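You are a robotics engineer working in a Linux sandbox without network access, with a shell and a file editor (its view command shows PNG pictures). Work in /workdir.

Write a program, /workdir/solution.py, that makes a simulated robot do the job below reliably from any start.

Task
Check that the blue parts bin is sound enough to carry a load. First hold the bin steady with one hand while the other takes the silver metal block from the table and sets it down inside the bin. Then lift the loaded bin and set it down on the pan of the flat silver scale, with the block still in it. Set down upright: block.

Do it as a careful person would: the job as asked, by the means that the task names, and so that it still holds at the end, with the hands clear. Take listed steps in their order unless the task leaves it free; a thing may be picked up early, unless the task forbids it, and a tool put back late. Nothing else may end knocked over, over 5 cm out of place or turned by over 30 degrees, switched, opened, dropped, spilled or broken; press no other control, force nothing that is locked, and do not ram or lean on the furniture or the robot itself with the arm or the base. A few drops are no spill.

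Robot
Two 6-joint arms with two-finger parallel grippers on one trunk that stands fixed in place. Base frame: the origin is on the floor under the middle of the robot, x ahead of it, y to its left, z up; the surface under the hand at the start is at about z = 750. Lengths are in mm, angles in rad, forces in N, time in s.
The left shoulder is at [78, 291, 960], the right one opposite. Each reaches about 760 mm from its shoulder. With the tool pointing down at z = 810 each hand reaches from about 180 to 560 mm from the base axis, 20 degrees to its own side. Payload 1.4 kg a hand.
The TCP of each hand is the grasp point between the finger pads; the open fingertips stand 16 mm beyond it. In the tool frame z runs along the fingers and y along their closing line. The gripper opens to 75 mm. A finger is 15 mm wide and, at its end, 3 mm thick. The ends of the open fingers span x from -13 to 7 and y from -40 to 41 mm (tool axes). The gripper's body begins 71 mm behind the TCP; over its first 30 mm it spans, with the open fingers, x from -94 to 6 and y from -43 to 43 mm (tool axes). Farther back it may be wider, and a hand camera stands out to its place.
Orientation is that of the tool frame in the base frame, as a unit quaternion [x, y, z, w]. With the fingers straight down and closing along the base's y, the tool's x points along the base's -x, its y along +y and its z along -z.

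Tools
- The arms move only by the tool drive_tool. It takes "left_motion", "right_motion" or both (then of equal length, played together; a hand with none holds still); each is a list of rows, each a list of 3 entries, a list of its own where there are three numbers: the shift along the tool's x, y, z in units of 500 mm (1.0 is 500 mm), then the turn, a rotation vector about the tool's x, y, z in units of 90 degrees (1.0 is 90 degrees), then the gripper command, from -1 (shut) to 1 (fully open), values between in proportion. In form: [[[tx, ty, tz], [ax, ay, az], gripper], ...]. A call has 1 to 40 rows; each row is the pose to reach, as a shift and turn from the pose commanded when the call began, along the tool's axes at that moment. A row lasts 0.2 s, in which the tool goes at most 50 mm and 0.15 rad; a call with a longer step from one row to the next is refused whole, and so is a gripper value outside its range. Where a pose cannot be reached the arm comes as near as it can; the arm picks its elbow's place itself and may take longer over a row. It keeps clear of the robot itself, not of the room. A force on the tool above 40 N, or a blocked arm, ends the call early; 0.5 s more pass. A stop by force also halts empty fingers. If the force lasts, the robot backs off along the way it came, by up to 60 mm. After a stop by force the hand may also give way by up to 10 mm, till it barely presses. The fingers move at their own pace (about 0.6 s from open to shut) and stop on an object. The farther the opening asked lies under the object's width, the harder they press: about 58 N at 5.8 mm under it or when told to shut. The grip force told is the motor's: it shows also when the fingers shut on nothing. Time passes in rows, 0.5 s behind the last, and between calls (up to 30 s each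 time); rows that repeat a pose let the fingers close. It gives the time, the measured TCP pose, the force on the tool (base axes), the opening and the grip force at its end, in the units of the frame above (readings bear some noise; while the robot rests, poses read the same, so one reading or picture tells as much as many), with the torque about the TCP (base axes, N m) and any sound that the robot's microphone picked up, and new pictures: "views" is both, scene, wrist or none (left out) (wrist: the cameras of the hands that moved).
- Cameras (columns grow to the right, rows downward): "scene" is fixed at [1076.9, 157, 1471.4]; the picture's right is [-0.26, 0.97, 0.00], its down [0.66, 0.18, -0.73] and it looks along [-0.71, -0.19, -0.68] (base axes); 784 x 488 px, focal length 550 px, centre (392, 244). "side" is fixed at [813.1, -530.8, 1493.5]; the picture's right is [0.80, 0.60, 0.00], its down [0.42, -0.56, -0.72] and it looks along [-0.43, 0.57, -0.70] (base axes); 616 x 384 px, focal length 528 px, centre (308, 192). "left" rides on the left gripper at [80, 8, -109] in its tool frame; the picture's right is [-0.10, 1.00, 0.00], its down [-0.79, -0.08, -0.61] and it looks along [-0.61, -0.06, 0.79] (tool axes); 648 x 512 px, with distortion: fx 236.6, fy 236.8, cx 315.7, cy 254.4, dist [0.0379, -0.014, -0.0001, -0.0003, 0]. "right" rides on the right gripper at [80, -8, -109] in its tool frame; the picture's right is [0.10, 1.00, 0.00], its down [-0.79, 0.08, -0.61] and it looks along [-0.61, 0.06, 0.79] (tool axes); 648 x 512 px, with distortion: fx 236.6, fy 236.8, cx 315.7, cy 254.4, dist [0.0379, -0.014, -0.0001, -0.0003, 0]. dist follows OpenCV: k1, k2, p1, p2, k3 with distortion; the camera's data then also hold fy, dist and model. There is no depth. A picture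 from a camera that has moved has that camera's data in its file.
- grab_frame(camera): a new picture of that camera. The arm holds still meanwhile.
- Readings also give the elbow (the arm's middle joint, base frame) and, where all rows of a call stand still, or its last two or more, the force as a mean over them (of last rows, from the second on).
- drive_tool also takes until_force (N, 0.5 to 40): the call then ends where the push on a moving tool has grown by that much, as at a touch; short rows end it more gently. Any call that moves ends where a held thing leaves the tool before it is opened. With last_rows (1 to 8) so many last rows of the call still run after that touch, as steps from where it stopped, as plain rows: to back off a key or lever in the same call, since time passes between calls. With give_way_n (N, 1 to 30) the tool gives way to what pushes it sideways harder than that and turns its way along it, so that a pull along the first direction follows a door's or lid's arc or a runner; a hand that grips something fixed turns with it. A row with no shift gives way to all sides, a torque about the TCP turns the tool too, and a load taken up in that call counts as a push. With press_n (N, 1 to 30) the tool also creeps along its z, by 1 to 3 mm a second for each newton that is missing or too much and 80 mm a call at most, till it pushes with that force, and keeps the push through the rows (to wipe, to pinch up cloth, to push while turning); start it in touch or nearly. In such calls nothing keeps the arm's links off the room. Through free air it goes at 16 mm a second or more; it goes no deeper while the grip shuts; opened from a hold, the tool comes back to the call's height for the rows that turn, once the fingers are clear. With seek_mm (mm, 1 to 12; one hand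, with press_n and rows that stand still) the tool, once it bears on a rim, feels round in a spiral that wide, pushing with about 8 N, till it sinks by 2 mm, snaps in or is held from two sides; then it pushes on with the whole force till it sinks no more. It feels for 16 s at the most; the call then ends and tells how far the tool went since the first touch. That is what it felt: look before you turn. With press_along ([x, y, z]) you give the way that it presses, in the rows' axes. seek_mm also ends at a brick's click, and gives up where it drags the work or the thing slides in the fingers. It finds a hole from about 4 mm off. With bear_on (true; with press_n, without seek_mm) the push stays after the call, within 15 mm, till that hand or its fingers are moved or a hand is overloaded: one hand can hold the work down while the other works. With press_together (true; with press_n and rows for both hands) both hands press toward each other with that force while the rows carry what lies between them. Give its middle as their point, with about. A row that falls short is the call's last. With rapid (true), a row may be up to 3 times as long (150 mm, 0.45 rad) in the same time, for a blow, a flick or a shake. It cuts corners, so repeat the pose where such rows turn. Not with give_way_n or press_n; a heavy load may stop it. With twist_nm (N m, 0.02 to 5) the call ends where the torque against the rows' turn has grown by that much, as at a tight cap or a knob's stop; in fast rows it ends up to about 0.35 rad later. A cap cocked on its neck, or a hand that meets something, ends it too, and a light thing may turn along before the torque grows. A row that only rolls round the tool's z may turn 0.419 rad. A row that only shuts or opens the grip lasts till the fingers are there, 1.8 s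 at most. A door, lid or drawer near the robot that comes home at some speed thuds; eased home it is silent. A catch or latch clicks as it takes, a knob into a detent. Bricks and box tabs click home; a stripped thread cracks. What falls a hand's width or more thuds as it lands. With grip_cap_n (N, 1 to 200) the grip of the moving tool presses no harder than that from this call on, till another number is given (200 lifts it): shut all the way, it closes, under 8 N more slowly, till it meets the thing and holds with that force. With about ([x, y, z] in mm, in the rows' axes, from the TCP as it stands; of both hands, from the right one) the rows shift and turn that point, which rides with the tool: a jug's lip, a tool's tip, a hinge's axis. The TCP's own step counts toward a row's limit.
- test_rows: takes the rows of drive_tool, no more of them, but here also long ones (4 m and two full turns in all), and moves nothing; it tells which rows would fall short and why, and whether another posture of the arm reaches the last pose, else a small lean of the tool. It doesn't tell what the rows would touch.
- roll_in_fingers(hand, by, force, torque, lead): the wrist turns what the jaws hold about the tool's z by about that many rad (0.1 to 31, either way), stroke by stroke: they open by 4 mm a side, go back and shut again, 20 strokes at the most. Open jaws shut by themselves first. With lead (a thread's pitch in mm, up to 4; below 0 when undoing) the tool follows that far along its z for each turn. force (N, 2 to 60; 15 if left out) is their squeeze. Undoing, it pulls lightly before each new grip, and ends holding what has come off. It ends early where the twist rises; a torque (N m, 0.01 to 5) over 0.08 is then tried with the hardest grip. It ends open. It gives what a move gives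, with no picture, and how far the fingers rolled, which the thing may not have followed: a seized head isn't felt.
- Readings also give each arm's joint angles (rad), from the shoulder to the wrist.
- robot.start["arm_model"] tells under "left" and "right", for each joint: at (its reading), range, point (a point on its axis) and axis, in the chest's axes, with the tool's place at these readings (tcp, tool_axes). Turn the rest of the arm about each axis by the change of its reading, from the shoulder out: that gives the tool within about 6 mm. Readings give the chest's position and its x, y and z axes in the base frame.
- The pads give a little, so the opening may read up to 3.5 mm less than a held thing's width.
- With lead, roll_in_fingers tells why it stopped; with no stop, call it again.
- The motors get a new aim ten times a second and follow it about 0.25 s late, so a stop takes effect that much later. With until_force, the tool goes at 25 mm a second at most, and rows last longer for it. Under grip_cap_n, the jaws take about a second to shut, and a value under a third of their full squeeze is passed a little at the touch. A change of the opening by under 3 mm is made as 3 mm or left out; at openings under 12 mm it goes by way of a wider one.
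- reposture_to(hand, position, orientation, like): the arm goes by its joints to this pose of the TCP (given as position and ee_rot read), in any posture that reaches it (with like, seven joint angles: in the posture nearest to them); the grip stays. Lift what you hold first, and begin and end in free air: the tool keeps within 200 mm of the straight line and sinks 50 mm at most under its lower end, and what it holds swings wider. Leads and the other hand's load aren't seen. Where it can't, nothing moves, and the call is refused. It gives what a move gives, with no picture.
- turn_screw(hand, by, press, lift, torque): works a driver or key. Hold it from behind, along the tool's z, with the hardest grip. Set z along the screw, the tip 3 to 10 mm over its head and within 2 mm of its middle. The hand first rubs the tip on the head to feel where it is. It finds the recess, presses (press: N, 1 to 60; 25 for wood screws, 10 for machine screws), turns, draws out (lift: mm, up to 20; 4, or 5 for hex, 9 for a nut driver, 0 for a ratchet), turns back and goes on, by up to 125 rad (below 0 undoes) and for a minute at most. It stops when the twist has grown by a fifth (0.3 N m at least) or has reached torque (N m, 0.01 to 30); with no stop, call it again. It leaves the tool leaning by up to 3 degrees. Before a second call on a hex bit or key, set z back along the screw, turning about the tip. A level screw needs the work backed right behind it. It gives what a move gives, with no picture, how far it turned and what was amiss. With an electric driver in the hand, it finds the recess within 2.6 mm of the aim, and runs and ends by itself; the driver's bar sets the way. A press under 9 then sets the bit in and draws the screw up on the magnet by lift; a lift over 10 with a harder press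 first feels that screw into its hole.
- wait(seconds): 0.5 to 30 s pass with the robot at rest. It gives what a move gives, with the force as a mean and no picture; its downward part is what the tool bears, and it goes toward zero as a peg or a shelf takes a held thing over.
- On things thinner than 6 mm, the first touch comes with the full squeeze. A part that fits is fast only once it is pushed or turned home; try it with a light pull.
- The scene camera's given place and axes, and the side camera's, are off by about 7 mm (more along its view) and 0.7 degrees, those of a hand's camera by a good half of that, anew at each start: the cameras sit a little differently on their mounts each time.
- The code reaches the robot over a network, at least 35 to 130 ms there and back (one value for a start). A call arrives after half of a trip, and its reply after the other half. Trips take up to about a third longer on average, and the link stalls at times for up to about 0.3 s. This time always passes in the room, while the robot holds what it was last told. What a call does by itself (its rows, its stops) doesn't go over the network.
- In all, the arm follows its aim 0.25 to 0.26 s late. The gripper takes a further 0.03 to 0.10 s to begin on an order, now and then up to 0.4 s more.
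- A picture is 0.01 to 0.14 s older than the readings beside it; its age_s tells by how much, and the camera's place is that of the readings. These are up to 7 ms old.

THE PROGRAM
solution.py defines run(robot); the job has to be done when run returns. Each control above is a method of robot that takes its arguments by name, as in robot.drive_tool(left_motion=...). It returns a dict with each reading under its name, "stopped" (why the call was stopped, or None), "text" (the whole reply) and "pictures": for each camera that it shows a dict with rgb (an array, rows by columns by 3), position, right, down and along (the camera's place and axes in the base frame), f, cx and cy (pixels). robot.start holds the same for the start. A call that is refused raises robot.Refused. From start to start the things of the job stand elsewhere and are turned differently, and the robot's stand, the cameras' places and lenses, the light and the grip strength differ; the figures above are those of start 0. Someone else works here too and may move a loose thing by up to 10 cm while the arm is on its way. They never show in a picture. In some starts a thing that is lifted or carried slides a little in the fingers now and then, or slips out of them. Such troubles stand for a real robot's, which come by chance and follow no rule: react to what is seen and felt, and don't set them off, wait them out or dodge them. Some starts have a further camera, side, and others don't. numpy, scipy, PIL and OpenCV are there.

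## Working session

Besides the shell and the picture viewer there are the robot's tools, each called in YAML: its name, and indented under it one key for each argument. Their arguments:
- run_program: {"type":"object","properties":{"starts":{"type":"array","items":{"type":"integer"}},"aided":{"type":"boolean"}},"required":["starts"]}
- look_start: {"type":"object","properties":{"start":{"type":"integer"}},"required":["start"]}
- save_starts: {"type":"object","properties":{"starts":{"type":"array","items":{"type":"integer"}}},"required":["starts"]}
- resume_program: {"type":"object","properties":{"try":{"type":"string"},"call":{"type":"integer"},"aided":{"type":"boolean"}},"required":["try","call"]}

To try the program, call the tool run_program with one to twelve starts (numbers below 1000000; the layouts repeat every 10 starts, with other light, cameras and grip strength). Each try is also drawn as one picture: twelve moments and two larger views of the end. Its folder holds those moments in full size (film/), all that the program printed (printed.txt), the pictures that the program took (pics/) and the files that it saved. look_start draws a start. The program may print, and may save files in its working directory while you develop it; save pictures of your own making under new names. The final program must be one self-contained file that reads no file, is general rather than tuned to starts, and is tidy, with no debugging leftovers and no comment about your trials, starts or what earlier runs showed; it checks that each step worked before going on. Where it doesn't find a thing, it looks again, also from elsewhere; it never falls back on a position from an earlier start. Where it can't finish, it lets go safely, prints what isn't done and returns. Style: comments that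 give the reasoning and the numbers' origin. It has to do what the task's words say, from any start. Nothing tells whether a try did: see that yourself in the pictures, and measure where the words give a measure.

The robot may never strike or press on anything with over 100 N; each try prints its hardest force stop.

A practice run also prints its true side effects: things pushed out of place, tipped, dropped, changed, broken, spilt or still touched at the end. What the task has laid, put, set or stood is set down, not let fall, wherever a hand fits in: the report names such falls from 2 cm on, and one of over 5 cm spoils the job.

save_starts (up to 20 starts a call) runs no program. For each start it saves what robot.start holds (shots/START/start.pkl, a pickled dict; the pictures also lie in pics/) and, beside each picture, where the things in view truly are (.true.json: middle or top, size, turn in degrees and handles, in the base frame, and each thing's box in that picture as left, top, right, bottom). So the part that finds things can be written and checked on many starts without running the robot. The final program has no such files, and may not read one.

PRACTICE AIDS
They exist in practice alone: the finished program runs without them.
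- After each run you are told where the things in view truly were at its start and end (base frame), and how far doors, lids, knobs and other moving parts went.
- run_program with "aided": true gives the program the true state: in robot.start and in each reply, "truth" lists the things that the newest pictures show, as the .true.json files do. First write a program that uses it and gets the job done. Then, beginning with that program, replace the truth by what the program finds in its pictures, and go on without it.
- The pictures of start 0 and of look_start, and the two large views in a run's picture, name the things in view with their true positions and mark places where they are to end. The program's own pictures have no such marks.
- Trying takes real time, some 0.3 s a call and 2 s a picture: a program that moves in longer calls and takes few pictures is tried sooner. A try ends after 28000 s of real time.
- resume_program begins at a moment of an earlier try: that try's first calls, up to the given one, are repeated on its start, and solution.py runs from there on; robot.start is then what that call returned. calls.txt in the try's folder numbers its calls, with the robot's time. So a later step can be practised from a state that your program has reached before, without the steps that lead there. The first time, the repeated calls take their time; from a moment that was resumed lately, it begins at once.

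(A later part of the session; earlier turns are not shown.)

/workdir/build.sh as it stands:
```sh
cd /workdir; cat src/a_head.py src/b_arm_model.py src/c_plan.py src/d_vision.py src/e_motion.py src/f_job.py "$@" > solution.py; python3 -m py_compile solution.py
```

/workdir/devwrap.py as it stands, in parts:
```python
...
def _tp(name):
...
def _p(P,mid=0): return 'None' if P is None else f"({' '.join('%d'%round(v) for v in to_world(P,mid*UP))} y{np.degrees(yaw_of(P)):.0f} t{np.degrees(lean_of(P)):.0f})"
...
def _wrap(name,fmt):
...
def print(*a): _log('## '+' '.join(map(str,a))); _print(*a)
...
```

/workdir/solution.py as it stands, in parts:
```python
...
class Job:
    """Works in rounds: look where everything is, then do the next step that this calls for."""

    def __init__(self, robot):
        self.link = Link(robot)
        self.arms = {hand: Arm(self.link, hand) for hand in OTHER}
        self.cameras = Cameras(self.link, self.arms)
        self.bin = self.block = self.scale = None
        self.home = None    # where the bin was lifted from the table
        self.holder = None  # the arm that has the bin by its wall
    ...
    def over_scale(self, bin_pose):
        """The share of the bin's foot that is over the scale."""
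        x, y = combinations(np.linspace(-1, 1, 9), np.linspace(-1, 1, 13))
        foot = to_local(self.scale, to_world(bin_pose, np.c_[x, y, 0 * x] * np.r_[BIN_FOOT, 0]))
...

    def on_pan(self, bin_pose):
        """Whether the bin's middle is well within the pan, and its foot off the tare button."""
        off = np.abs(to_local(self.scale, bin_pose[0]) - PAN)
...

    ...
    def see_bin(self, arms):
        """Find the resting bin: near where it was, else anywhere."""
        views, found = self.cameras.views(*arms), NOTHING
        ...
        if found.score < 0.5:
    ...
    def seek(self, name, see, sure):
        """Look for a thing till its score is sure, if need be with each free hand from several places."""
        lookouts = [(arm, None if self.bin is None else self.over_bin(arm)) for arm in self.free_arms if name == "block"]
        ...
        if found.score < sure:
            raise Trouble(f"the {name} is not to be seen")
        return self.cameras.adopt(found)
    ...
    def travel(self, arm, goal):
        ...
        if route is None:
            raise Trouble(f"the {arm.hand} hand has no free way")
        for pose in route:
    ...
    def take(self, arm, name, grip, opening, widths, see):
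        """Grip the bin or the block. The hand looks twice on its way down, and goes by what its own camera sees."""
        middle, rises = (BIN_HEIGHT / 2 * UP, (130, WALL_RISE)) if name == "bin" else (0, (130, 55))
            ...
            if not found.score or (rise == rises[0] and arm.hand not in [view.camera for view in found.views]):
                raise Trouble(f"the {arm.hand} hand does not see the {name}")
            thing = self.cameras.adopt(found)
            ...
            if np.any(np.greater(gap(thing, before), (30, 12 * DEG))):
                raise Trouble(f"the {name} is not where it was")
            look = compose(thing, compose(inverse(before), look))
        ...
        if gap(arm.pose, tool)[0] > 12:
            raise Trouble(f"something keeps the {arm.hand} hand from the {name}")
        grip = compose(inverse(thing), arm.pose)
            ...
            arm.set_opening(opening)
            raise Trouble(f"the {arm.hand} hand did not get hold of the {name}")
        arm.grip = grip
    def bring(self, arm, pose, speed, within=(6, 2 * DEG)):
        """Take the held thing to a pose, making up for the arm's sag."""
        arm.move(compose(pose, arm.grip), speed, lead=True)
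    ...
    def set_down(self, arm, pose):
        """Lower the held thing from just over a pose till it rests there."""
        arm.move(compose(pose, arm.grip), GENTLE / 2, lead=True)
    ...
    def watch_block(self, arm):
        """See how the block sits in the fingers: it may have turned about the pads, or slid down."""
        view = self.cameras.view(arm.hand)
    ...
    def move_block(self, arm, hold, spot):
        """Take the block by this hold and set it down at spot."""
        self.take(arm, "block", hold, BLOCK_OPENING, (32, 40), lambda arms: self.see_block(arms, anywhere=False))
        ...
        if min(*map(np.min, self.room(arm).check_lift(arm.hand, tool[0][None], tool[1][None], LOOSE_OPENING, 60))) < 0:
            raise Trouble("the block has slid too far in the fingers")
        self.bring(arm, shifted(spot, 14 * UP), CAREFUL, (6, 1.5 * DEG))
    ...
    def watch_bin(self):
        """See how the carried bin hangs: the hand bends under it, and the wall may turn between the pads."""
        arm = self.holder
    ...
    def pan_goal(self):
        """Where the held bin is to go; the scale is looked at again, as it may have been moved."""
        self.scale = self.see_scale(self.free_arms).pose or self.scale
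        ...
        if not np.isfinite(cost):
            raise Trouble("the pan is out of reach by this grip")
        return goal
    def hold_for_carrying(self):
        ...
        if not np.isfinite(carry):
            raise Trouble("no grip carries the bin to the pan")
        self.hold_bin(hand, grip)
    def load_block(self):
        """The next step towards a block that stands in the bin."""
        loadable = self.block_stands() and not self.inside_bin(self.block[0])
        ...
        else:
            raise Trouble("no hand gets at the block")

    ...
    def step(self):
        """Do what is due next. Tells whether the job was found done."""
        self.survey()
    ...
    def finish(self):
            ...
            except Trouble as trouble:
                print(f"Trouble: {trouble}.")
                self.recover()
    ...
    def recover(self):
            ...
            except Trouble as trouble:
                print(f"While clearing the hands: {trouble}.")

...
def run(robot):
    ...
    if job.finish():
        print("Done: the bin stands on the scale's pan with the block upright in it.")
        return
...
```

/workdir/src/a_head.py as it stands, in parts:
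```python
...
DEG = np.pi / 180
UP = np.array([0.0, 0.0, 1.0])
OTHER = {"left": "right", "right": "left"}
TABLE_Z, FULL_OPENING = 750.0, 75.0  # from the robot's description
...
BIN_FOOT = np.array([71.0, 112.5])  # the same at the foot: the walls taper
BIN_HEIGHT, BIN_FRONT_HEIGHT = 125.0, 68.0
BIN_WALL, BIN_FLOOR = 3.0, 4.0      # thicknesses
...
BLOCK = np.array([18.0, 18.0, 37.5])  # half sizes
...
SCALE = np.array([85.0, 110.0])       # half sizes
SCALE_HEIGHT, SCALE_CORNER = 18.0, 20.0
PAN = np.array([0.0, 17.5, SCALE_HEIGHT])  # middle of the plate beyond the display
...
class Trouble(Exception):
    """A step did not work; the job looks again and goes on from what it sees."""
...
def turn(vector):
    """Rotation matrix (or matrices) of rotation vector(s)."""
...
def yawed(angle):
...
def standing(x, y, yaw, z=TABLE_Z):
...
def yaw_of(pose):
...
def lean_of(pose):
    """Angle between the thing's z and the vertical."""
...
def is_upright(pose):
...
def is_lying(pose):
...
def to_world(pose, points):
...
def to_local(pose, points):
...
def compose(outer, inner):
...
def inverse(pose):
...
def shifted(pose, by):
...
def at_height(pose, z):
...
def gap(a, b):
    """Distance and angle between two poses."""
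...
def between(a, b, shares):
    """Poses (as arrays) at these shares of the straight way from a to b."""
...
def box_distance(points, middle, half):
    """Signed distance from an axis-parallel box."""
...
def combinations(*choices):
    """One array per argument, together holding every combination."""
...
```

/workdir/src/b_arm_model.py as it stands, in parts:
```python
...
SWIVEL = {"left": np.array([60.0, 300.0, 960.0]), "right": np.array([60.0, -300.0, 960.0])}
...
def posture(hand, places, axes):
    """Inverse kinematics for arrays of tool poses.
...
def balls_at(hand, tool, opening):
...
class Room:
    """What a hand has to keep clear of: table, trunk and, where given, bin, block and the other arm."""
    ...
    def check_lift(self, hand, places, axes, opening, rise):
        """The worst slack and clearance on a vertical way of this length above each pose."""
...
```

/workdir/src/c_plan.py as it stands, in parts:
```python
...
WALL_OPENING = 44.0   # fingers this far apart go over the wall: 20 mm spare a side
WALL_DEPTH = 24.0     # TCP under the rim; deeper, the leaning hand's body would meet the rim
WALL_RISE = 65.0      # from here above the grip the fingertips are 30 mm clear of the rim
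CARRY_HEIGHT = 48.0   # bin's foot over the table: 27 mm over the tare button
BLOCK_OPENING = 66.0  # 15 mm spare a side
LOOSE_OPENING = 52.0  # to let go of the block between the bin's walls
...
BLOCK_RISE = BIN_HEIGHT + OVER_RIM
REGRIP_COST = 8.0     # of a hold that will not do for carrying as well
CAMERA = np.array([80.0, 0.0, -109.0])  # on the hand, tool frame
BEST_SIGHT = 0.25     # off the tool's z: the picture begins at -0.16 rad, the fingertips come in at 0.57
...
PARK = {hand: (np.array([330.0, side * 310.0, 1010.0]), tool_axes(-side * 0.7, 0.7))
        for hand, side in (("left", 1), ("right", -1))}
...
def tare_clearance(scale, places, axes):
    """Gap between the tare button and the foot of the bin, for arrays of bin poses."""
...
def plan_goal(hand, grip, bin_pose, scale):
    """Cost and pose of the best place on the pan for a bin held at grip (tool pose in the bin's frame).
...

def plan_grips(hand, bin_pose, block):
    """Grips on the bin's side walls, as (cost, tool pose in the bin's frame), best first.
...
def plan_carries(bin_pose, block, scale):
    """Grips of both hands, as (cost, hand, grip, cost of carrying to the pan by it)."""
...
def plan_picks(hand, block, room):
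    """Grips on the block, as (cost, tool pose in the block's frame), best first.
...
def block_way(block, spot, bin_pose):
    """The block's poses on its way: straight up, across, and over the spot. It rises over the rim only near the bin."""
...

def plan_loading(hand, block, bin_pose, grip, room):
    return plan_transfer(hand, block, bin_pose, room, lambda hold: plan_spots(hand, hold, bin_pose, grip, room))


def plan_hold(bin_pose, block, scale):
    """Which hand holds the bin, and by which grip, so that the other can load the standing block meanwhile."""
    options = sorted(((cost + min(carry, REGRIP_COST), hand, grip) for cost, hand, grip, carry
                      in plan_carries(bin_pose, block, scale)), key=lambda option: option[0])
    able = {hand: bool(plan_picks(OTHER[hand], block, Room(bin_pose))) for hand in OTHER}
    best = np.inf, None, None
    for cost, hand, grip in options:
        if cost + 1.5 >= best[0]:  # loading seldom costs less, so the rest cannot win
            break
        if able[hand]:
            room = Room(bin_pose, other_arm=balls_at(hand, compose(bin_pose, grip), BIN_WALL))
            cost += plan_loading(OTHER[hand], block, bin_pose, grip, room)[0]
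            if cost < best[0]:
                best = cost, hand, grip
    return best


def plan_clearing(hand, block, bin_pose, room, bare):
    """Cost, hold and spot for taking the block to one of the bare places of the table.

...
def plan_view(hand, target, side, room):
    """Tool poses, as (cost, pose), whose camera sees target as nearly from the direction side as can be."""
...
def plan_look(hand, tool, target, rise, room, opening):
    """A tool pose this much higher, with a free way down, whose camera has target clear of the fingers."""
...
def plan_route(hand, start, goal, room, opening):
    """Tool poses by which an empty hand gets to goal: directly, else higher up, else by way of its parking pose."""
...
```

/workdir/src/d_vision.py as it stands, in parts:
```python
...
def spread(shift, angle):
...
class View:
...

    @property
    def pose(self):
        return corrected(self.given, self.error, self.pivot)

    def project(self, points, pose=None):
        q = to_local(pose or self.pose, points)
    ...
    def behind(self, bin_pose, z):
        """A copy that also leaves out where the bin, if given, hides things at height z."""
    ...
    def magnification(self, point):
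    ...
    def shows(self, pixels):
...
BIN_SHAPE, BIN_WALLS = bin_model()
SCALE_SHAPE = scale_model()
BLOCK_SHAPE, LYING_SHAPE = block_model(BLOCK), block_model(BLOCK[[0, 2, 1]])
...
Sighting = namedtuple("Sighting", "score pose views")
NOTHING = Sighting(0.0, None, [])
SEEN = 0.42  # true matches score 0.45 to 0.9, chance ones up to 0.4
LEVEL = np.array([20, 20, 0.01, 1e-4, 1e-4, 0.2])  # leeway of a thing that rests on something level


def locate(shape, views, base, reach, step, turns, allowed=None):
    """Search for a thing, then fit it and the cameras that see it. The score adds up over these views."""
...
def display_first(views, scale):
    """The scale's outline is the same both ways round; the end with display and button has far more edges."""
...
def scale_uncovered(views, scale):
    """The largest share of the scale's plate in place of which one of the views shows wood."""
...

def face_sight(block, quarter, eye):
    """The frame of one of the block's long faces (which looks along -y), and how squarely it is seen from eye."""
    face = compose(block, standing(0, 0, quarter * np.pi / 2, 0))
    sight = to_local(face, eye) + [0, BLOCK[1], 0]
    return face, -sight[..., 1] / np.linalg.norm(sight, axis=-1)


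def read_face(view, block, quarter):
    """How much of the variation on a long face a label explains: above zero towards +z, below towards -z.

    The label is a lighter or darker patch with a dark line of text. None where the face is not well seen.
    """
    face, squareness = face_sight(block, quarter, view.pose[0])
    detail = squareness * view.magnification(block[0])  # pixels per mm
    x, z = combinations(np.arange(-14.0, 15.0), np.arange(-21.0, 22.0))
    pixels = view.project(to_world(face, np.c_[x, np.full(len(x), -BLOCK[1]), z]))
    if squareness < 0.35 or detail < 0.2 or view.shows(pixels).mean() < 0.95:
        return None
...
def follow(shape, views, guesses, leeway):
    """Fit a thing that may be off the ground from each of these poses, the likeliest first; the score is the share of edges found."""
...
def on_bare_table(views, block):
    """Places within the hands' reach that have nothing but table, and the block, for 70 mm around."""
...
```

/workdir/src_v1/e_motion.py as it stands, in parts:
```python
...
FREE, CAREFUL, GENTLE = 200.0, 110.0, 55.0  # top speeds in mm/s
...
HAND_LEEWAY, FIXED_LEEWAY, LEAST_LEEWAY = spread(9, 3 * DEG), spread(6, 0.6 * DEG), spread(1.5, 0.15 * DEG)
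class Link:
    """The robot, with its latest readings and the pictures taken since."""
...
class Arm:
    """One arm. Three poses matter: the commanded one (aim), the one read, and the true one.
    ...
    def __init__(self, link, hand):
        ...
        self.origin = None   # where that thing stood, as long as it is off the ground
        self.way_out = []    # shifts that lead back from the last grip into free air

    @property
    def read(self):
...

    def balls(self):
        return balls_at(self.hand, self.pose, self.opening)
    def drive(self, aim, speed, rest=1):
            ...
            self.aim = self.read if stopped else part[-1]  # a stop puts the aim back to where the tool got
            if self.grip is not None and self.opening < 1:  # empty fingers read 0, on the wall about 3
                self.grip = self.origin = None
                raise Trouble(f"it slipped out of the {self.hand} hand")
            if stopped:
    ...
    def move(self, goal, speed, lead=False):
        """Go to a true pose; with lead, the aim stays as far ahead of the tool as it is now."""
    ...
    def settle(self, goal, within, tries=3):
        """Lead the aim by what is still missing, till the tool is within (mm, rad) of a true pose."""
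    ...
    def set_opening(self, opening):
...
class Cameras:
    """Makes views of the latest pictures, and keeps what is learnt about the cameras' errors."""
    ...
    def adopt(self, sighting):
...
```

View /workdir/v/a.png

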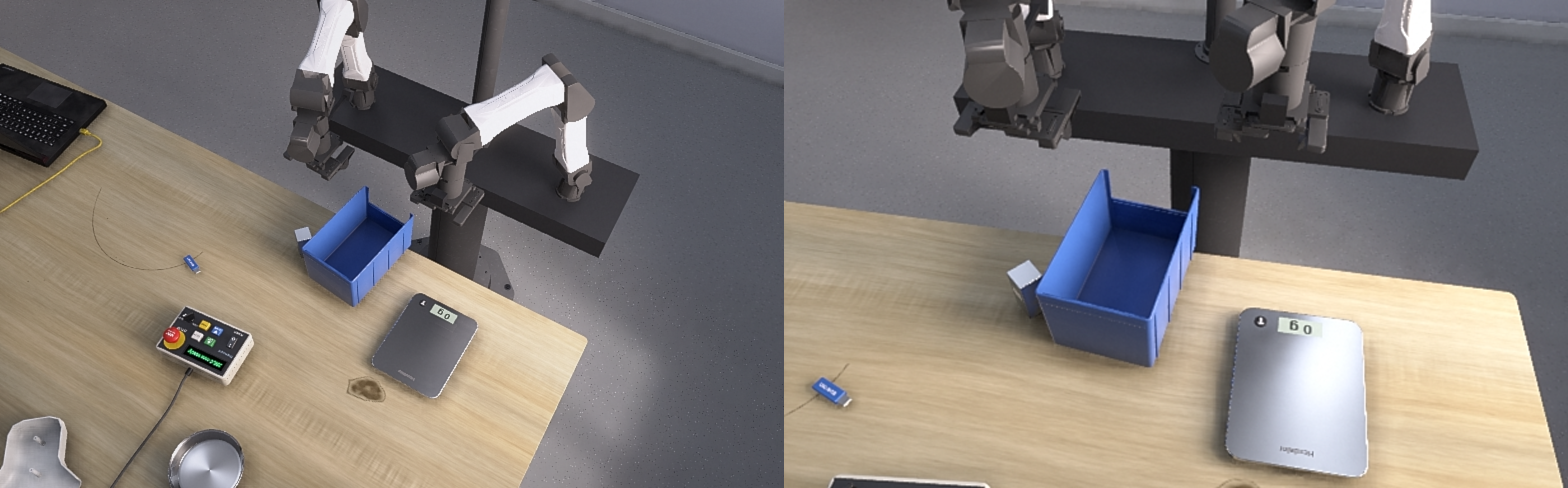

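```bash
cd /workdir && python3 - <<'EOF'
p='src/c_plan.py'; s=open(p).read()
old=s[s.index("def plan_hold"):s.index("def plan_clearing")]
new='''def plan_hold(bin_pose, block, scale):
    """Cost, hand and grip for holding the bin so that the other hand can load the block, or at least get at it."""
    options = sorted(((cost + min(carry, REGRIP_COST), hand, grip) for cost, hand, grip, carry
                      in plan_carries(bin_pose, block, scale)), key=lambda option: option[0])
    able = {hand: bool(plan_picks(OTHER[hand], block, Room(bin_pose))) for hand in OTHER}
    best = np.inf, None, None
    for cost, hand, grip in options:
        if cost + 1.5 >= best[0]:  # loading seldom costs less, so the rest cannot win
            break
        room = Room(bin_pose, other_arm=balls_at(hand, compose(bin_pose, grip), BIN_WALL))
        picks = able[hand] and plan_picks(OTHER[hand], block, room)
        if picks:
            cost += min(plan_loading(OTHER[hand], block, bin_pose, grip, room)[0], DETOUR_COST + picks[0][0])
            if cost < best[0]:
                best = cost, hand, grip
    return best


'''
s=s.replace(old,new)
s=s.replace('''def plan_loading(hand, block, bin_pose, grip, room):
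''','''def plan_loading(hand, block, bin_pose, grip, room):
    """Cost, hold and spot for standing the block in the bin that the other hand holds at grip."""
    if not is_upright(block):
        return np.inf, None, None
''')
s=s.replace('''CAMERA = np''','''DETOUR_COST = 30.0    # of setting the block down elsewhere first
CAMERA = np''')
open(p,'w').write(s)

p='src/e_motion.py'; s=open(p).read()
s=s.replace('''        self.way_out = []    # shifts that lead back from the last grip into free air
''','')
s=s.replace('''            if self.grip is not None and self.opening < 1:  # empty fingers read 0, on the wall about 3
                self.grip = self.origin = None
                raise''','''            if self.has_lost_it:
                raise''')
s=s.replace('''    def balls(self):''','''    @property
    def has_lost_it(self):
        return self.grip is not None and self.opening < 1  # empty fingers read 0, on the bin's wall about 3

    def balls(self):''')
open(p,'w').write(s)

p='src/d_vision.py'; s=open(p).read()
s=s.replace('''def face_sight(block, quarter, eye):
    """The frame of one of the block's long faces (which looks along -y), and how squarely it is seen from eye."""
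    face = compose(block, standing(0, 0, quarter * np.pi / 2, 0))
    sight = to_local(face, eye) + [0, BLOCK[1], 0]
    return face, -sight[..., 1] / np.linalg.norm(sight, axis=-1)


def read_face(view, block, quarter):
    """How much of the variation on a long face a label explains: above zero towards +z, below towards -z.

    The label is a lighter or darker patch with a dark line of text. None where the face is not well seen.
    """
    face, squareness = face_sight(block, quarter, view.pose[0])
    detail = squareness * view.magnification(block[0])  # pixels per mm
    x, z = combinations(np.arange(-14.0, 15.0), np.arange(-21.0, 22.0))
    pixels = view.project(to_world(face, np.c_[x, np.full(len(x), -BLOCK[1]), z]))
''','''def same_way(found, before):
    """Of the eight frames that fit the found block, the one that goes best with its pose before."""
    top = before[1][:, 2]
    if abs(top @ found[1][:, 2]) < 0.5:  # the upper end of a toppled block points the way it went
        top = np.sign(top[2]) * (found[0] - before[0]) * [1, 1, 0] + UP
    axes = found[1] if top @ found[1][:, 2] > 0 else found[1] @ END_OVER_END
    return found[0], max(axes @ QUARTER_TURNS, key=lambda axes: np.trace(axes.T @ before[1]))


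def long_faces(block):
    """The poses of the block's four long faces: origin in the face's middle, y its outward normal."""
    return [(block[0] + BLOCK[1] * axes[:, 1], axes) for axes in block[1] @ QUARTER_TURNS]


def read_face(view, face):
    """How much of the variation on a long face a label explains: above zero towards +z, below towards -z.

    The label is a lighter or darker patch with a dark line of text. None where the face is not well seen.
    """
    sight = to_local(face, view.pose[0])
    squareness = sight[1] / np.linalg.norm(sight)
    detail = squareness * view.magnification(face[0])  # pixels per mm
    x, z = combinations(np.arange(-14.0, 15.0), np.arange(-21.0, 22.0))
    pixels = view.project(to_world(face, np.c_[x, 0 * x, z]))
''')
s=s.replace('''LEVEL = np.array''','''QUARTER_TURNS, END_OVER_END = yawed(np.arange(4) * np.pi / 2), turn([np.pi, 0, 0])
LEVEL = np.array''')
s=s.replace('''def locate(shape''','''def best_of(sightings):
    return max(sightings, key=lambda sighting: sighting.score)


def locate(shape''')
open(p,'w').write(s)
EOF
cat > src/f_job.py <<'EOF'


# ---------------------------------------------------------------- the job

ROUNDS = 30        # an untroubled job takes three
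MOVED_REACH = 130  # someone may move a thing by 100 mm
FALL_REACH = 240   # and a dropped block may tumble about as far before that
LAID = np.zeros(3), turn([np.pi / 2, 0, 0])  # the block's frame within that of the lying shape
# Where a hand goes to look for a thing that is not found; its camera sees 250 mm around each.
SWEEP = [np.array([x, y, TABLE_Z]) for x, y in ((450, 0), (620, 150), (330, -250), (330, 250), (600, -220))]


class Job:
    """Works in rounds: look where everything is, then do the next step that this calls for."""

    def __init__(self, robot):
        self.link = Link(robot)
        self.arms = {hand: Arm(self.link, hand) for hand in OTHER}
        self.cameras = Cameras(self.link, self.arms)
        self.bin = self.block = self.scale = None  # their poses as last known
        self.home = None       # where the bin last stood on the table
        self.holder = None     # the arm that has the bin by its wall
        self.loaded = False    # whether the block was set down in the bin and still stands there
        self.top_known = True  # whether the block's +z is surely its top; not so after a fall

    @property
    def free_arms(self):
        return [arm for arm in self.arms.values() if arm is not self.holder]

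    def room(self, arm, block=False):
        return Room(self.bin, self.block if block else None, self.arms[OTHER[arm.hand]].balls())

    # ---- what is the case

    def inside_bin(self, places):
        return box_distance(to_local(self.bin, places)[..., :2], 0, BIN_FOOT - BLOCK[0] / 2) < 0

    def block_stands_in_bin(self):
        return is_upright(self.block) and self.inside_bin(self.block[0])

    def share_over_scale(self):
        """The share of the bin's foot that is over the scale."""
        x, y = combinations(np.linspace(-1, 1, 9), np.linspace(-1, 1, 13))
        foot = to_local(self.scale, to_world(self.bin, np.c_[x, y, 0 * x] * np.r_[BIN_FOOT, 0]))
        return (box_distance(foot[:, :2], 0, SCALE - SCALE_CORNER) < SCALE_CORNER).mean()

    def bin_on_pan(self):
        """Whether the bin's middle is well within the pan, and its foot off the tare button."""
        off = np.abs(to_local(self.scale, self.bin[0]) - PAN)
        return off[:2].max() < 50 and tare_clearance(self.scale, self.bin[0][None], self.bin[1][None])[0] > 2

    def update_bin(self, pose):
        """The bin has been moved to this pose; a block in it went along."""
        if self.inside_bin(self.block[0]):
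            self.block = compose(pose, compose(inverse(self.bin), self.block))
        self.bin = pose

    def rested(self, on_scale):
        """The bin's pose, were it to stand level on the scale or on the table."""
        return standing(*self.bin[0][:2], yaw_of(self.bin), TABLE_Z + SCALE_HEIGHT * on_scale)

    # ---- looking

    def see_bin(self, arms):
        """Find the resting bin: near where it was, else anywhere."""
        views, turns, found = self.cameras.views(*arms), np.arange(0, 360, 7.5), NOTHING
        if self.bin is not None:
            found = locate(BIN_SHAPE, views, self.bin, MOVED_REACH, 10, turns)
        if found.score < 0.5:
            found = best_of([found, locate(BIN_SHAPE, views, standing(480, 0, 0), 400, 10, turns)])
        return found

    def see_scale(self, arms):
        """Find the scale. Under the bin it would seem to wander, so it counts as moved only once wood shows in its place."""
        views = [view.behind(self.bin, TABLE_Z + SCALE_HEIGHT) for view in self.cameras.views(*arms)]
        if self.scale is None:
            found = locate(SCALE_SHAPE, views, standing(560, 0, 0), 400, 10, np.arange(0, 180, 5))
        elif scale_uncovered(views[:len(self.cameras.fixed)], self.scale) > 0.03:
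            found = locate(SCALE_SHAPE, views, self.scale, MOVED_REACH, 10, np.arange(0, 180, 5))
        else:
            return Sighting(np.inf, self.scale, [])
        return found._replace(pose=display_first(found.views, found.pose)) if found.score else found

    def see_block(self, arms, as_it_was=False):
        """Find the block: as it was and near there, or else standing or lying, in the bin or on the table."""
        views = self.cameras.views(*arms)
        last = self.block or standing(400, -60, 0)
        reach = 400 if self.block is None else MOVED_REACH if as_it_was else FALL_REACH
        ways = [(is_lying(last), self.inside_bin(last[0]))] if as_it_was else itertools.product((False, True), repeat=2)
        long_way = last[1][:, 2 if is_lying(last) else 1]
        yaw = np.arctan2(-long_way[0], long_way[1])

        def on_table(places):
            reachable = np.min([np.linalg.norm(places - swivel, axis=1) for swivel in SWIVEL.values()], axis=0) < 700
            return reachable & (box_distance(to_local(self.bin, places)[:, :2], 0, BIN_FOOT) > 5)

        def attempt(lying, in_bin):
            shape, half, turns = (LYING_SHAPE, BLOCK[0], 18) if lying else (BLOCK_SHAPE, BLOCK[2], 9)
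            ground = self.bin[0][2] + BIN_FLOOR if in_bin else TABLE_Z
            middle = self.bin[0] if in_bin and not as_it_was else last[0]
            found = locate(shape, [view.behind(self.bin, ground + 2 * half) for view in views],
                           standing(*middle[:2], yaw, ground + half), min(reach, MOVED_REACH) if in_bin else reach,
                           6, 10 * np.arange(turns), self.inside_bin if in_bin else on_table)
            return found._replace(pose=same_way(compose(found.pose, LAID) if lying else found.pose, last)) if found.score else found

        return best_of(attempt(*way) for way in ways)

    def look_at(self, arm, target, side):
        """Bring this hand's camera to see target from that side, if there is a way."""
        room = self.room(arm, block=True)
        for _, pose in plan_view(arm.hand, target, side, room):
            if plan_route(arm.hand, arm.pose, pose, room, FULL_OPENING):
                self.travel(arm, pose)
                return True
        return False

    def seek(self, name, see, sure):
        """Look for a thing till its score is sure, if need be with each free hand from several places."""
        last = getattr(self, name)
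        targets = SWEEP if last is None else [at_height(last, TABLE_Z + BLOCK[2])[0]] + SWEEP
        found, looker = see(self.free_arms), None
        for target, arm in itertools.product(targets, self.free_arms):
            if found.score >= sure:
                break
            self.park(looker)
            looker = arm
            if self.look_at(arm, target, UP):
                found = see(self.free_arms)
        if found.score < sure:
            raise Trouble(f"the {name} is not to be seen")
        setattr(self, name, self.cameras.adopt(found))
        self.park(looker)
        return found

    def find_top(self, found):
        """After a fall the block's ends look alike but for its label: look at face after face till that shows."""
        unread = [k for k, face in enumerate(long_faces(self.block)) if face[1][2, 1] > -0.5]
        looks = [(k, arm) for k in unread for arm in self.free_arms]
        while True:
            for view, k in itertools.product(found.views, list(unread)):
                score = read_face(view, long_faces(found.pose)[k])
                if score is not None and abs(score) > 0.55:  # a label scores over 0.8, a bare face under 0.25
                    self.block = self.block if score > 0 else (self.block[0], self.block[1] @ END_OVER_END)
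                    self.top_known = True
                    return
                if score is not None and k in unread:
                    unread.remove(k)
            looks = [look for look in looks if look[0] in unread]
            if not looks:
                # The label may be underneath: then the block is stood up the likelier way, and read again.
                self.top_known = not is_lying(self.block)
                return
            k, arm = looks.pop(0)
            place, axes = long_faces(self.block)[k]
            if self.look_at(arm, place, (axes[:, 1] + UP) / np.linalg.norm(axes[:, 1] + UP)):
                found = self.see_block([arm], as_it_was=True)
                self.park(arm)

    def survey(self):
        """Look where the three things are. Tells whether the bin stands level."""
        self.seek("bin", self.see_bin, 0.55)
        self.seek("scale", self.see_scale, 0.7)
        if self.share_over_scale() > 0.02:  # it may stand on the scale, or lean on its edge
            guesses = [self.rested(on_scale) for on_scale in (True, False)]
            self.bin = follow(BIN_SHAPE, self.cameras.views(*self.free_arms), guesses, spread(12, 5 * DEG)).pose or self.bin
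            if lean_of(self.bin) > 3.5 * DEG and self.block is not None:  # 18 mm under one end tip it by 4.6 degrees
                return False
        self.bin = self.rested(self.share_over_scale() > 0.4)
        before = self.block
        found = self.seek("block", self.see_block, 0.6)
        if abs(self.block[1][:, 2] @ (UP if before is None else before[1][:, 2])) < 0.8:
            self.top_known = False
        if not self.top_known:
            self.find_top(found)
        self.loaded = self.loaded and self.block_stands_in_bin()
        return True

    def watch_block(self, arm):
        """See how the block sits in the fingers: it may have turned about the pads, or slid down."""
        view = self.cameras.view(arm.hand)
        view.leeway = spread(0.01, 1e-4)  # only the block's place in the hand is in question
        guesses = [shifted(compose(arm.pose, compose((np.zeros(3), turn([0, angle * DEG, 0])), inverse(arm.grip))), -drop * UP)
                   for drop in (0, 10) for angle in (0, -12, 12)]
        found = follow(BLOCK_SHAPE, [view], guesses, spread(5, 5 * DEG))
        if found.score > 0.45:
            arm.grip = compose(inverse(found.pose), arm.pose)

    def watch_bin(self):
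        """See how the carried bin hangs: the hand bends under it, and the wall may turn between the pads."""
        arm = self.holder
        guesses = [compose(arm.pose, compose((np.zeros(3), turn([0, angle * DEG, 0])), inverse(arm.grip))) for angle in (0, -12, 12)]
        found = follow(BIN_SHAPE, self.cameras.views(*self.free_arms), guesses, spread(12, 5 * DEG))
        if found.score > 0.45:
            arm.grip = compose(inverse(found.pose), arm.pose)
        self.update_bin(arm.held_pose)

    # ---- small steps

    def travel(self, arm, goal):
        route = plan_route(arm.hand, arm.pose, goal, self.room(arm, block=True), arm.asked_opening)
        if route is None:
            raise Trouble(f"the {arm.hand} hand has no free way")
        for pose in route:
            arm.move(pose, FREE)

    def park(self, arm):
        if arm is not None and np.any(np.greater(gap(arm.pose, PARK[arm.hand]), (40, 10 * DEG))):
            arm.asked_opening = FULL_OPENING
            self.travel(arm, PARK[arm.hand])

    def take(self, arm, name, grip, opening, widths, see):
        """Grip the bin or the block. The hand looks twice on its way down, and goes by what its own camera sees."""
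        middle, rises = (BIN_HEIGHT / 2 * UP, (130, WALL_RISE)) if name == "bin" else (0, (130, 55))
        thing, arm.asked_opening, seen = getattr(self, name), opening, False
        if name == "block" and self.inside_bin(thing[0]):
            rises = (190, 130)  # still over the rim
        for rise in rises:
            look = plan_look(arm.hand, compose(thing, grip), thing[0] + middle, rise, self.room(arm, block=name == "bin"), opening)
            if rise == rises[0]:
                self.travel(arm, look)
            else:
                arm.move(look, CAREFUL)
            found, before = see([arm]), thing
            seen = seen or any(view.camera == arm.hand for view in found.views)
            thing = self.cameras.adopt(found) or before
            setattr(self, name, thing)
            if np.any(np.greater(gap(thing, before), (30, 12 * DEG))):
                raise Trouble(f"the {name} is not where it was")
            look = compose(thing, compose(inverse(before), look))
        if not seen:
            raise Trouble(f"the {arm.hand} hand does not see the {name}")
        tool = compose(thing, grip)
        if gap(arm.pose, look)[0] > 8:
            arm.move(look, GENTLE)
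        arm.move(tool, GENTLE)
        arm.settle(tool, (4, 2 * DEG), tries=2)
        if gap(arm.pose, tool)[0] > 12:
            raise Trouble(f"something keeps the {arm.hand} hand from the {name}")
        grip = compose(inverse(thing), arm.pose)
        arm.set_opening(0)
        if not widths[0] < arm.opening < widths[1]:
            arm.set_opening(opening)
            raise Trouble(f"the {arm.hand} hand did not get hold of the {name}")
        arm.grip = grip

    def bring(self, arm, pose, speed, within=(6, 2 * DEG)):
        """Take the held thing to a pose, making up for the arm's sag."""
        arm.move(compose(pose, arm.grip), speed, lead=True)
        arm.settle(compose(pose, arm.grip), within)

    def set_down(self, arm, pose):
        """Lower the held thing from just over a pose till it rests there."""
        arm.move(compose(pose, arm.grip), GENTLE / 2, lead=True)
        # Now the lead that bore the weight is given up. The aim ends 10 mm too low, more than
        # the height can be wrong by; so soft an arm presses with a few newtons then.
        arm.move(compose(shifted(pose, -10 * UP), arm.grip), GENTLE)
        arm.origin = None
        if arm is self.holder:
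            self.update_bin(pose)
        else:
            self.block = pose

    def let_go(self, arm):
        """Open the fingers if they are on something, rise till they are over the bin's rim, and park."""
        arm.grip = None
        if arm is self.holder:
            self.holder = None
        if arm.asked_opening == 0 and arm.opening > 1:
            arm.set_opening(WALL_OPENING if arm.opening < BLOCK[0] else LOOSE_OPENING)
        clear = (TABLE_Z if self.bin is None else self.bin[0][2]) + BIN_HEIGHT - WALL_DEPTH + WALL_RISE
        if arm.pose[0][2] < clear:
            arm.move(at_height(arm.pose, clear), CAREFUL)
        self.park(arm)

    # ---- large steps

    def hold_bin(self, hand, grip):
        arm = self.arms[hand]
        self.park(self.arms[OTHER[hand]])
        self.take(arm, "bin", grip, WALL_OPENING, (1.5, 5.5), self.see_bin)
        self.holder = arm
        # Shutting may have drawn the bin to the fingers by some mm.
        self.bin = self.cameras.adopt(self.see_bin(self.free_arms)) or self.bin
        arm.grip = compose(inverse(self.bin), arm.pose)

    def hold_for_carrying(self):
        """Keep the grip on the bin if it reaches the pan, else take one that does."""
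        arm = self.holder
        if arm is not None and np.isfinite(plan_goal(arm.hand, arm.grip, self.bin, self.scale)[0]):
            return
        if arm is not None:
            self.let_go(arm)
        cost, hand, grip, carry = min(plan_carries(self.bin, self.block, self.scale),
                                      key=lambda option: option[0] + option[3], default=(np.inf,) * 4)
        if not np.isfinite(carry):
            raise Trouble("no grip carries the bin to the pan")
        self.hold_bin(hand, grip)

    def move_block(self, arm, hold, spot):
        """Take the block by this hold and set it down at spot."""
        self.take(arm, "block", hold, BLOCK_OPENING, (32, 40), lambda arms: self.see_block(arms, as_it_was=True))
        arm.origin = self.block
        for pose in block_way(self.block, spot, self.bin):
            self.bring(arm, pose, CAREFUL)
            self.watch_block(arm)
        tool = compose(spot, arm.grip)
        if np.min(self.room(arm).check_lift(arm.hand, tool[0][None], tool[1][None], LOOSE_OPENING, 60)) < 0:
            raise Trouble("the block has slid too far in the fingers")
        if self.holder is not None and self.holder.has_lost_it:
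            raise Trouble("the bin is no longer held")
        self.bring(arm, shifted(spot, 14 * UP), CAREFUL, (6, 1.5 * DEG))
        self.set_down(arm, spot)
        self.loaded = self.block_stands_in_bin()
        self.let_go(arm)

    def load_block(self):
        """The next step towards a block that stands in the bin."""
        if self.holder is None:
            _, hand, grip = plan_hold(self.bin, self.block, self.scale)
            if hand is not None:
                self.hold_bin(hand, grip)
        if self.holder is not None:
            arm, = self.free_arms
            _, hold, spot = plan_loading(arm.hand, self.block, self.bin, self.holder.grip, self.room(arm))
            if hold is not None:
                return self.move_block(arm, hold, spot)
        if self.block_stands_in_bin():  # it fell there, and no hand fits in to set it down anew
            self.loaded = True
            return
        if self.holder is not None and plan_hold(self.bin, self.block, self.scale)[0] < DETOUR_COST:
            return self.let_go(self.holder)
        # The block is not upright, or no hand can load it from where it is: it goes to a roomy place first.
        bare = on_bare_table(self.cameras.views(*self.free_arms), self.block)
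        (_, hold, spot), arm = min(((plan_clearing(arm.hand, self.block, self.bin, self.room(arm), bare), arm)
                                    for arm in self.free_arms), key=lambda option: option[0][0])
        if hold is not None:
            self.move_block(arm, hold, spot)
        elif self.holder is not None:
            self.let_go(self.holder)
        else:
            raise Trouble("no hand gets at the block")

    def pan_goal(self):
        """Where the held bin is to go; the scale is looked at again, as it may have been moved."""
        found = self.see_scale(self.free_arms)
        if found.score < 0.7:
            raise Trouble("the scale is not where it was")
        self.scale = found.pose
        cost, goal = plan_goal(self.holder.hand, self.holder.grip, self.bin, self.scale)
        if not np.isfinite(cost):
            raise Trouble("the pan is out of reach by this grip")
        return goal

    def carry_bin(self, goal_of):
        """Lift the bin, carry it level and set it down at goal_of(), which is asked anew on the way."""
        self.hold_for_carrying()
        arm, height = self.holder, TABLE_Z + CARRY_HEIGHT
        arm.origin, here = self.bin, at_height(self.rested(False), height)
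        # In steps: each adds what the last fell short by, so the bin hardly tips as its weight comes on.
        for z in np.linspace(self.bin[0][2], height, 4)[1:]:
            self.bring(arm, at_height(here, z), GENTLE, (12, 3 * DEG))
        for leg in range(12):
            self.watch_bin()
            goal = goal_of()
            distance, angle = gap(here, at_height(goal, height))
            if distance < 12 and angle < 8 * DEG:
                break
            if gap(self.bin, here)[1] > 4 * DEG:
                self.bring(arm, here, GENTLE, (8, 2 * DEG))
            here = plan_leg(arm.hand, arm.grip, here, at_height(goal, height), straight=leg == 0)
            self.bring(arm, here, CAREFUL)
        for rise in (CARRY_HEIGHT - SCALE_HEIGHT - 10, 14, 14):
            self.bring(arm, shifted(goal, rise * UP), GENTLE, (4, 1.2 * DEG))
            self.watch_bin()
            if np.all(np.less(gap(self.bin, shifted(goal, 14 * UP)), (8, 2.5 * DEG))):
                break
        self.set_down(arm, goal)
        self.let_go(arm)

    def step(self):
        """Do what is due next. Tells whether the job was found done."""
        level, on_table = self.survey(), self.share_over_scale() <= 0.02
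        if on_table:
            self.home = self.bin
        if self.loaded and level and self.bin_on_pan() and self.holder is None:
            return True
        if self.loaded:
            self.carry_bin(self.pan_goal)
        elif not on_table and self.home is not None:  # on the scale only one hand would reach it
            self.carry_bin(lambda: self.home)
        else:
            self.load_block()
        return False

    # ---- after a trouble

    def note_slip(self, arm):
        """What slipped out is to be looked for under the hand."""
        if arm is self.holder:
            self.update_bin(arm.held_pose)
            self.update_bin(self.rested(self.share_over_scale() > 0.4))
        else:
            self.block, self.top_known, self.loaded = arm.held_pose, False, False
        arm.grip = arm.origin = None

    def put_back(self, arm):
        origin, height = arm.origin, TABLE_Z + (CARRY_HEIGHT if arm is self.holder else BLOCK_RISE + BLOCK[2])
        for pose in (at_height(arm.held_pose, height), at_height(origin, height), shifted(origin, 14 * UP)):
            self.bring(arm, pose, GENTLE)
        self.set_down(arm, origin)

    def regroup(self, keep_hold):
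        """Put back what is still in the air and clear the hands; one that only steadies the bin may stay."""
        for _ in range(3):
            try:
                for arm in sorted(self.arms.values(), key=lambda arm: arm is self.holder):
                    if arm.has_lost_it:
                        self.note_slip(arm)
                    if arm.origin is not None:
                        self.put_back(arm)
                    elif keep_hold and arm is self.holder and arm.grip is not None:
                        continue
                    self.let_go(arm)
                    arm.error, arm.leeway = np.zeros(6), HAND_LEEWAY  # a false match may have spoilt them
                return
            except Trouble as trouble:
                print(f"While clearing the hands: {trouble}.")

    def finish(self):
        """Tells whether the job got done."""
        for _ in range(ROUNDS):
            try:
                if self.step():
                    return True
            except Trouble as trouble:
                print(f"Trouble: {trouble}.")
                self.regroup(keep_hold=True)
        self.regroup(keep_hold=False)
        return False


def run(robot):
    job = Job(robot)
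    if job.finish():
        print("Done: the bin stands on the scale's pan with the block upright in it.")
    elif job.loaded:
        print("Not done: the block stands in the bin, but the bin is not on the scale's pan.")
    else:
        print("Not done: the block does not stand in the bin, and the loaded bin is not on the scale's pan.")
EOF
python3 - <<'EOF'
p='/workdir/src/c_plan.py'; s=open(p).read()
s=s.replace('''def plan_grips(''','''def plan_leg(hand, grip, here, goal, straight):
    """The bin's pose after the next 75 mm or so of its way to goal.

    With straight it does not turn yet, if the arm allows: its corners would sweep over its neighbours.
    """
    distance, angle = gap(here, goal)
    places, axes = between(here, goal, [1 / np.ceil(max(distance, 100 * angle) / 75)])
    tool = compose((places[0], here[1]), grip)
    if straight and posture(hand, tool[0][None], tool[1][None])[0] > 15:
        return places[0], here[1]
    return places[0], axes[0]


def plan_grips(''')
open(p,'w').write(s)
p='/workdir/devwrap.py'; s=open(p).read()
s=s.replace('''_F=[0]''','''_wrap('find_top',lambda j,r,*a:f"known {j.top_known} {_p(j.block)} {_tp('block')}")
_wrap('look_at',lambda j,r,a,t,sd:f"{r} {a.hand} {t} {sd}")
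_F=[0]''')
open(p,'w').write(s)
EOF
sh build.sh devwrap.py && python3 tplan.py
```

```text
[array([64.7]), array([64.7])]
0 5.6 left [-72.3 -18. ] 58 goal 0.5 [ 0. 12.] swing 53 tare [29.7] slack [46.3] | load 4.4 35 [-0. 44.] pick [43.9 25. ] spot [29.4  8.7] 2.2s
1 5.7 left [-72.3  18. ] 58 goal 0.7 [-18.   0.] swing 0 tare [28.8] slack [32.3] | load 4.3 35 [  0. -66.] pick [76. 25.] spot [27.4 12. ] 1.2s
2 8.1 left [-72.3  30. ] 58 goal 1.8 [-24.  -0.] swing 0 tare [25.8] slack [26.2] | load 4.7 35 [  0. -44.] pick [98.3 16.7] spot [18.4 12.8] 0.9s
3 4.9 left [ 72.3 -18. ] 58 goal 0.6 [-18.   0.] swing 0 tare [29.9] slack [37.3] | load 3.7 15 [12. 44.] pick [31.2 17.1] spot [51. 11.] 2.2s
4 5.4 left [72.3 18. ] 58 goal 0.5 [ 0. 12.] swing 52 tare [29.7] slack [46.3] | load 4.3 35 [  0. -44.] pick [59.9 25. ] spot [34.2  8.7] 2.4s
5 5.1 left [-72.3 -30. ] 58 goal 0.5 [ 0. 12.] swing 68 tare [33.] slack [40.5] | load 3.6 35 [-0. 44.] pick [62.7 25. ] spot [65.5 11. ] 1.6s
6 4.0 left [72.3 18. ] 58 goal 0.8 [ 0. 12.] swing 98 tare [34.] slack [34.3] | load 2.5 25 [-12. -44.] pick [55.1 25. ] spot [37.6 13.5] 1.1sTraceback (most recent call last):
  File "/workdir/tplan.py", line 13, in <module>
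    for s in range(10): print(show(s,*poses(truth(s))))
                              ~~~~^^^^^^^^^^^^^^^^^^^^
  File "/workdir/tplan.py", line 8, in show
    tp=compose(K,hold); ts=compose(spot,hold); tg=compose(G,g)
  File "<string>", line 93, in compose
TypeError: 'NoneType' object is not subscriptable
```

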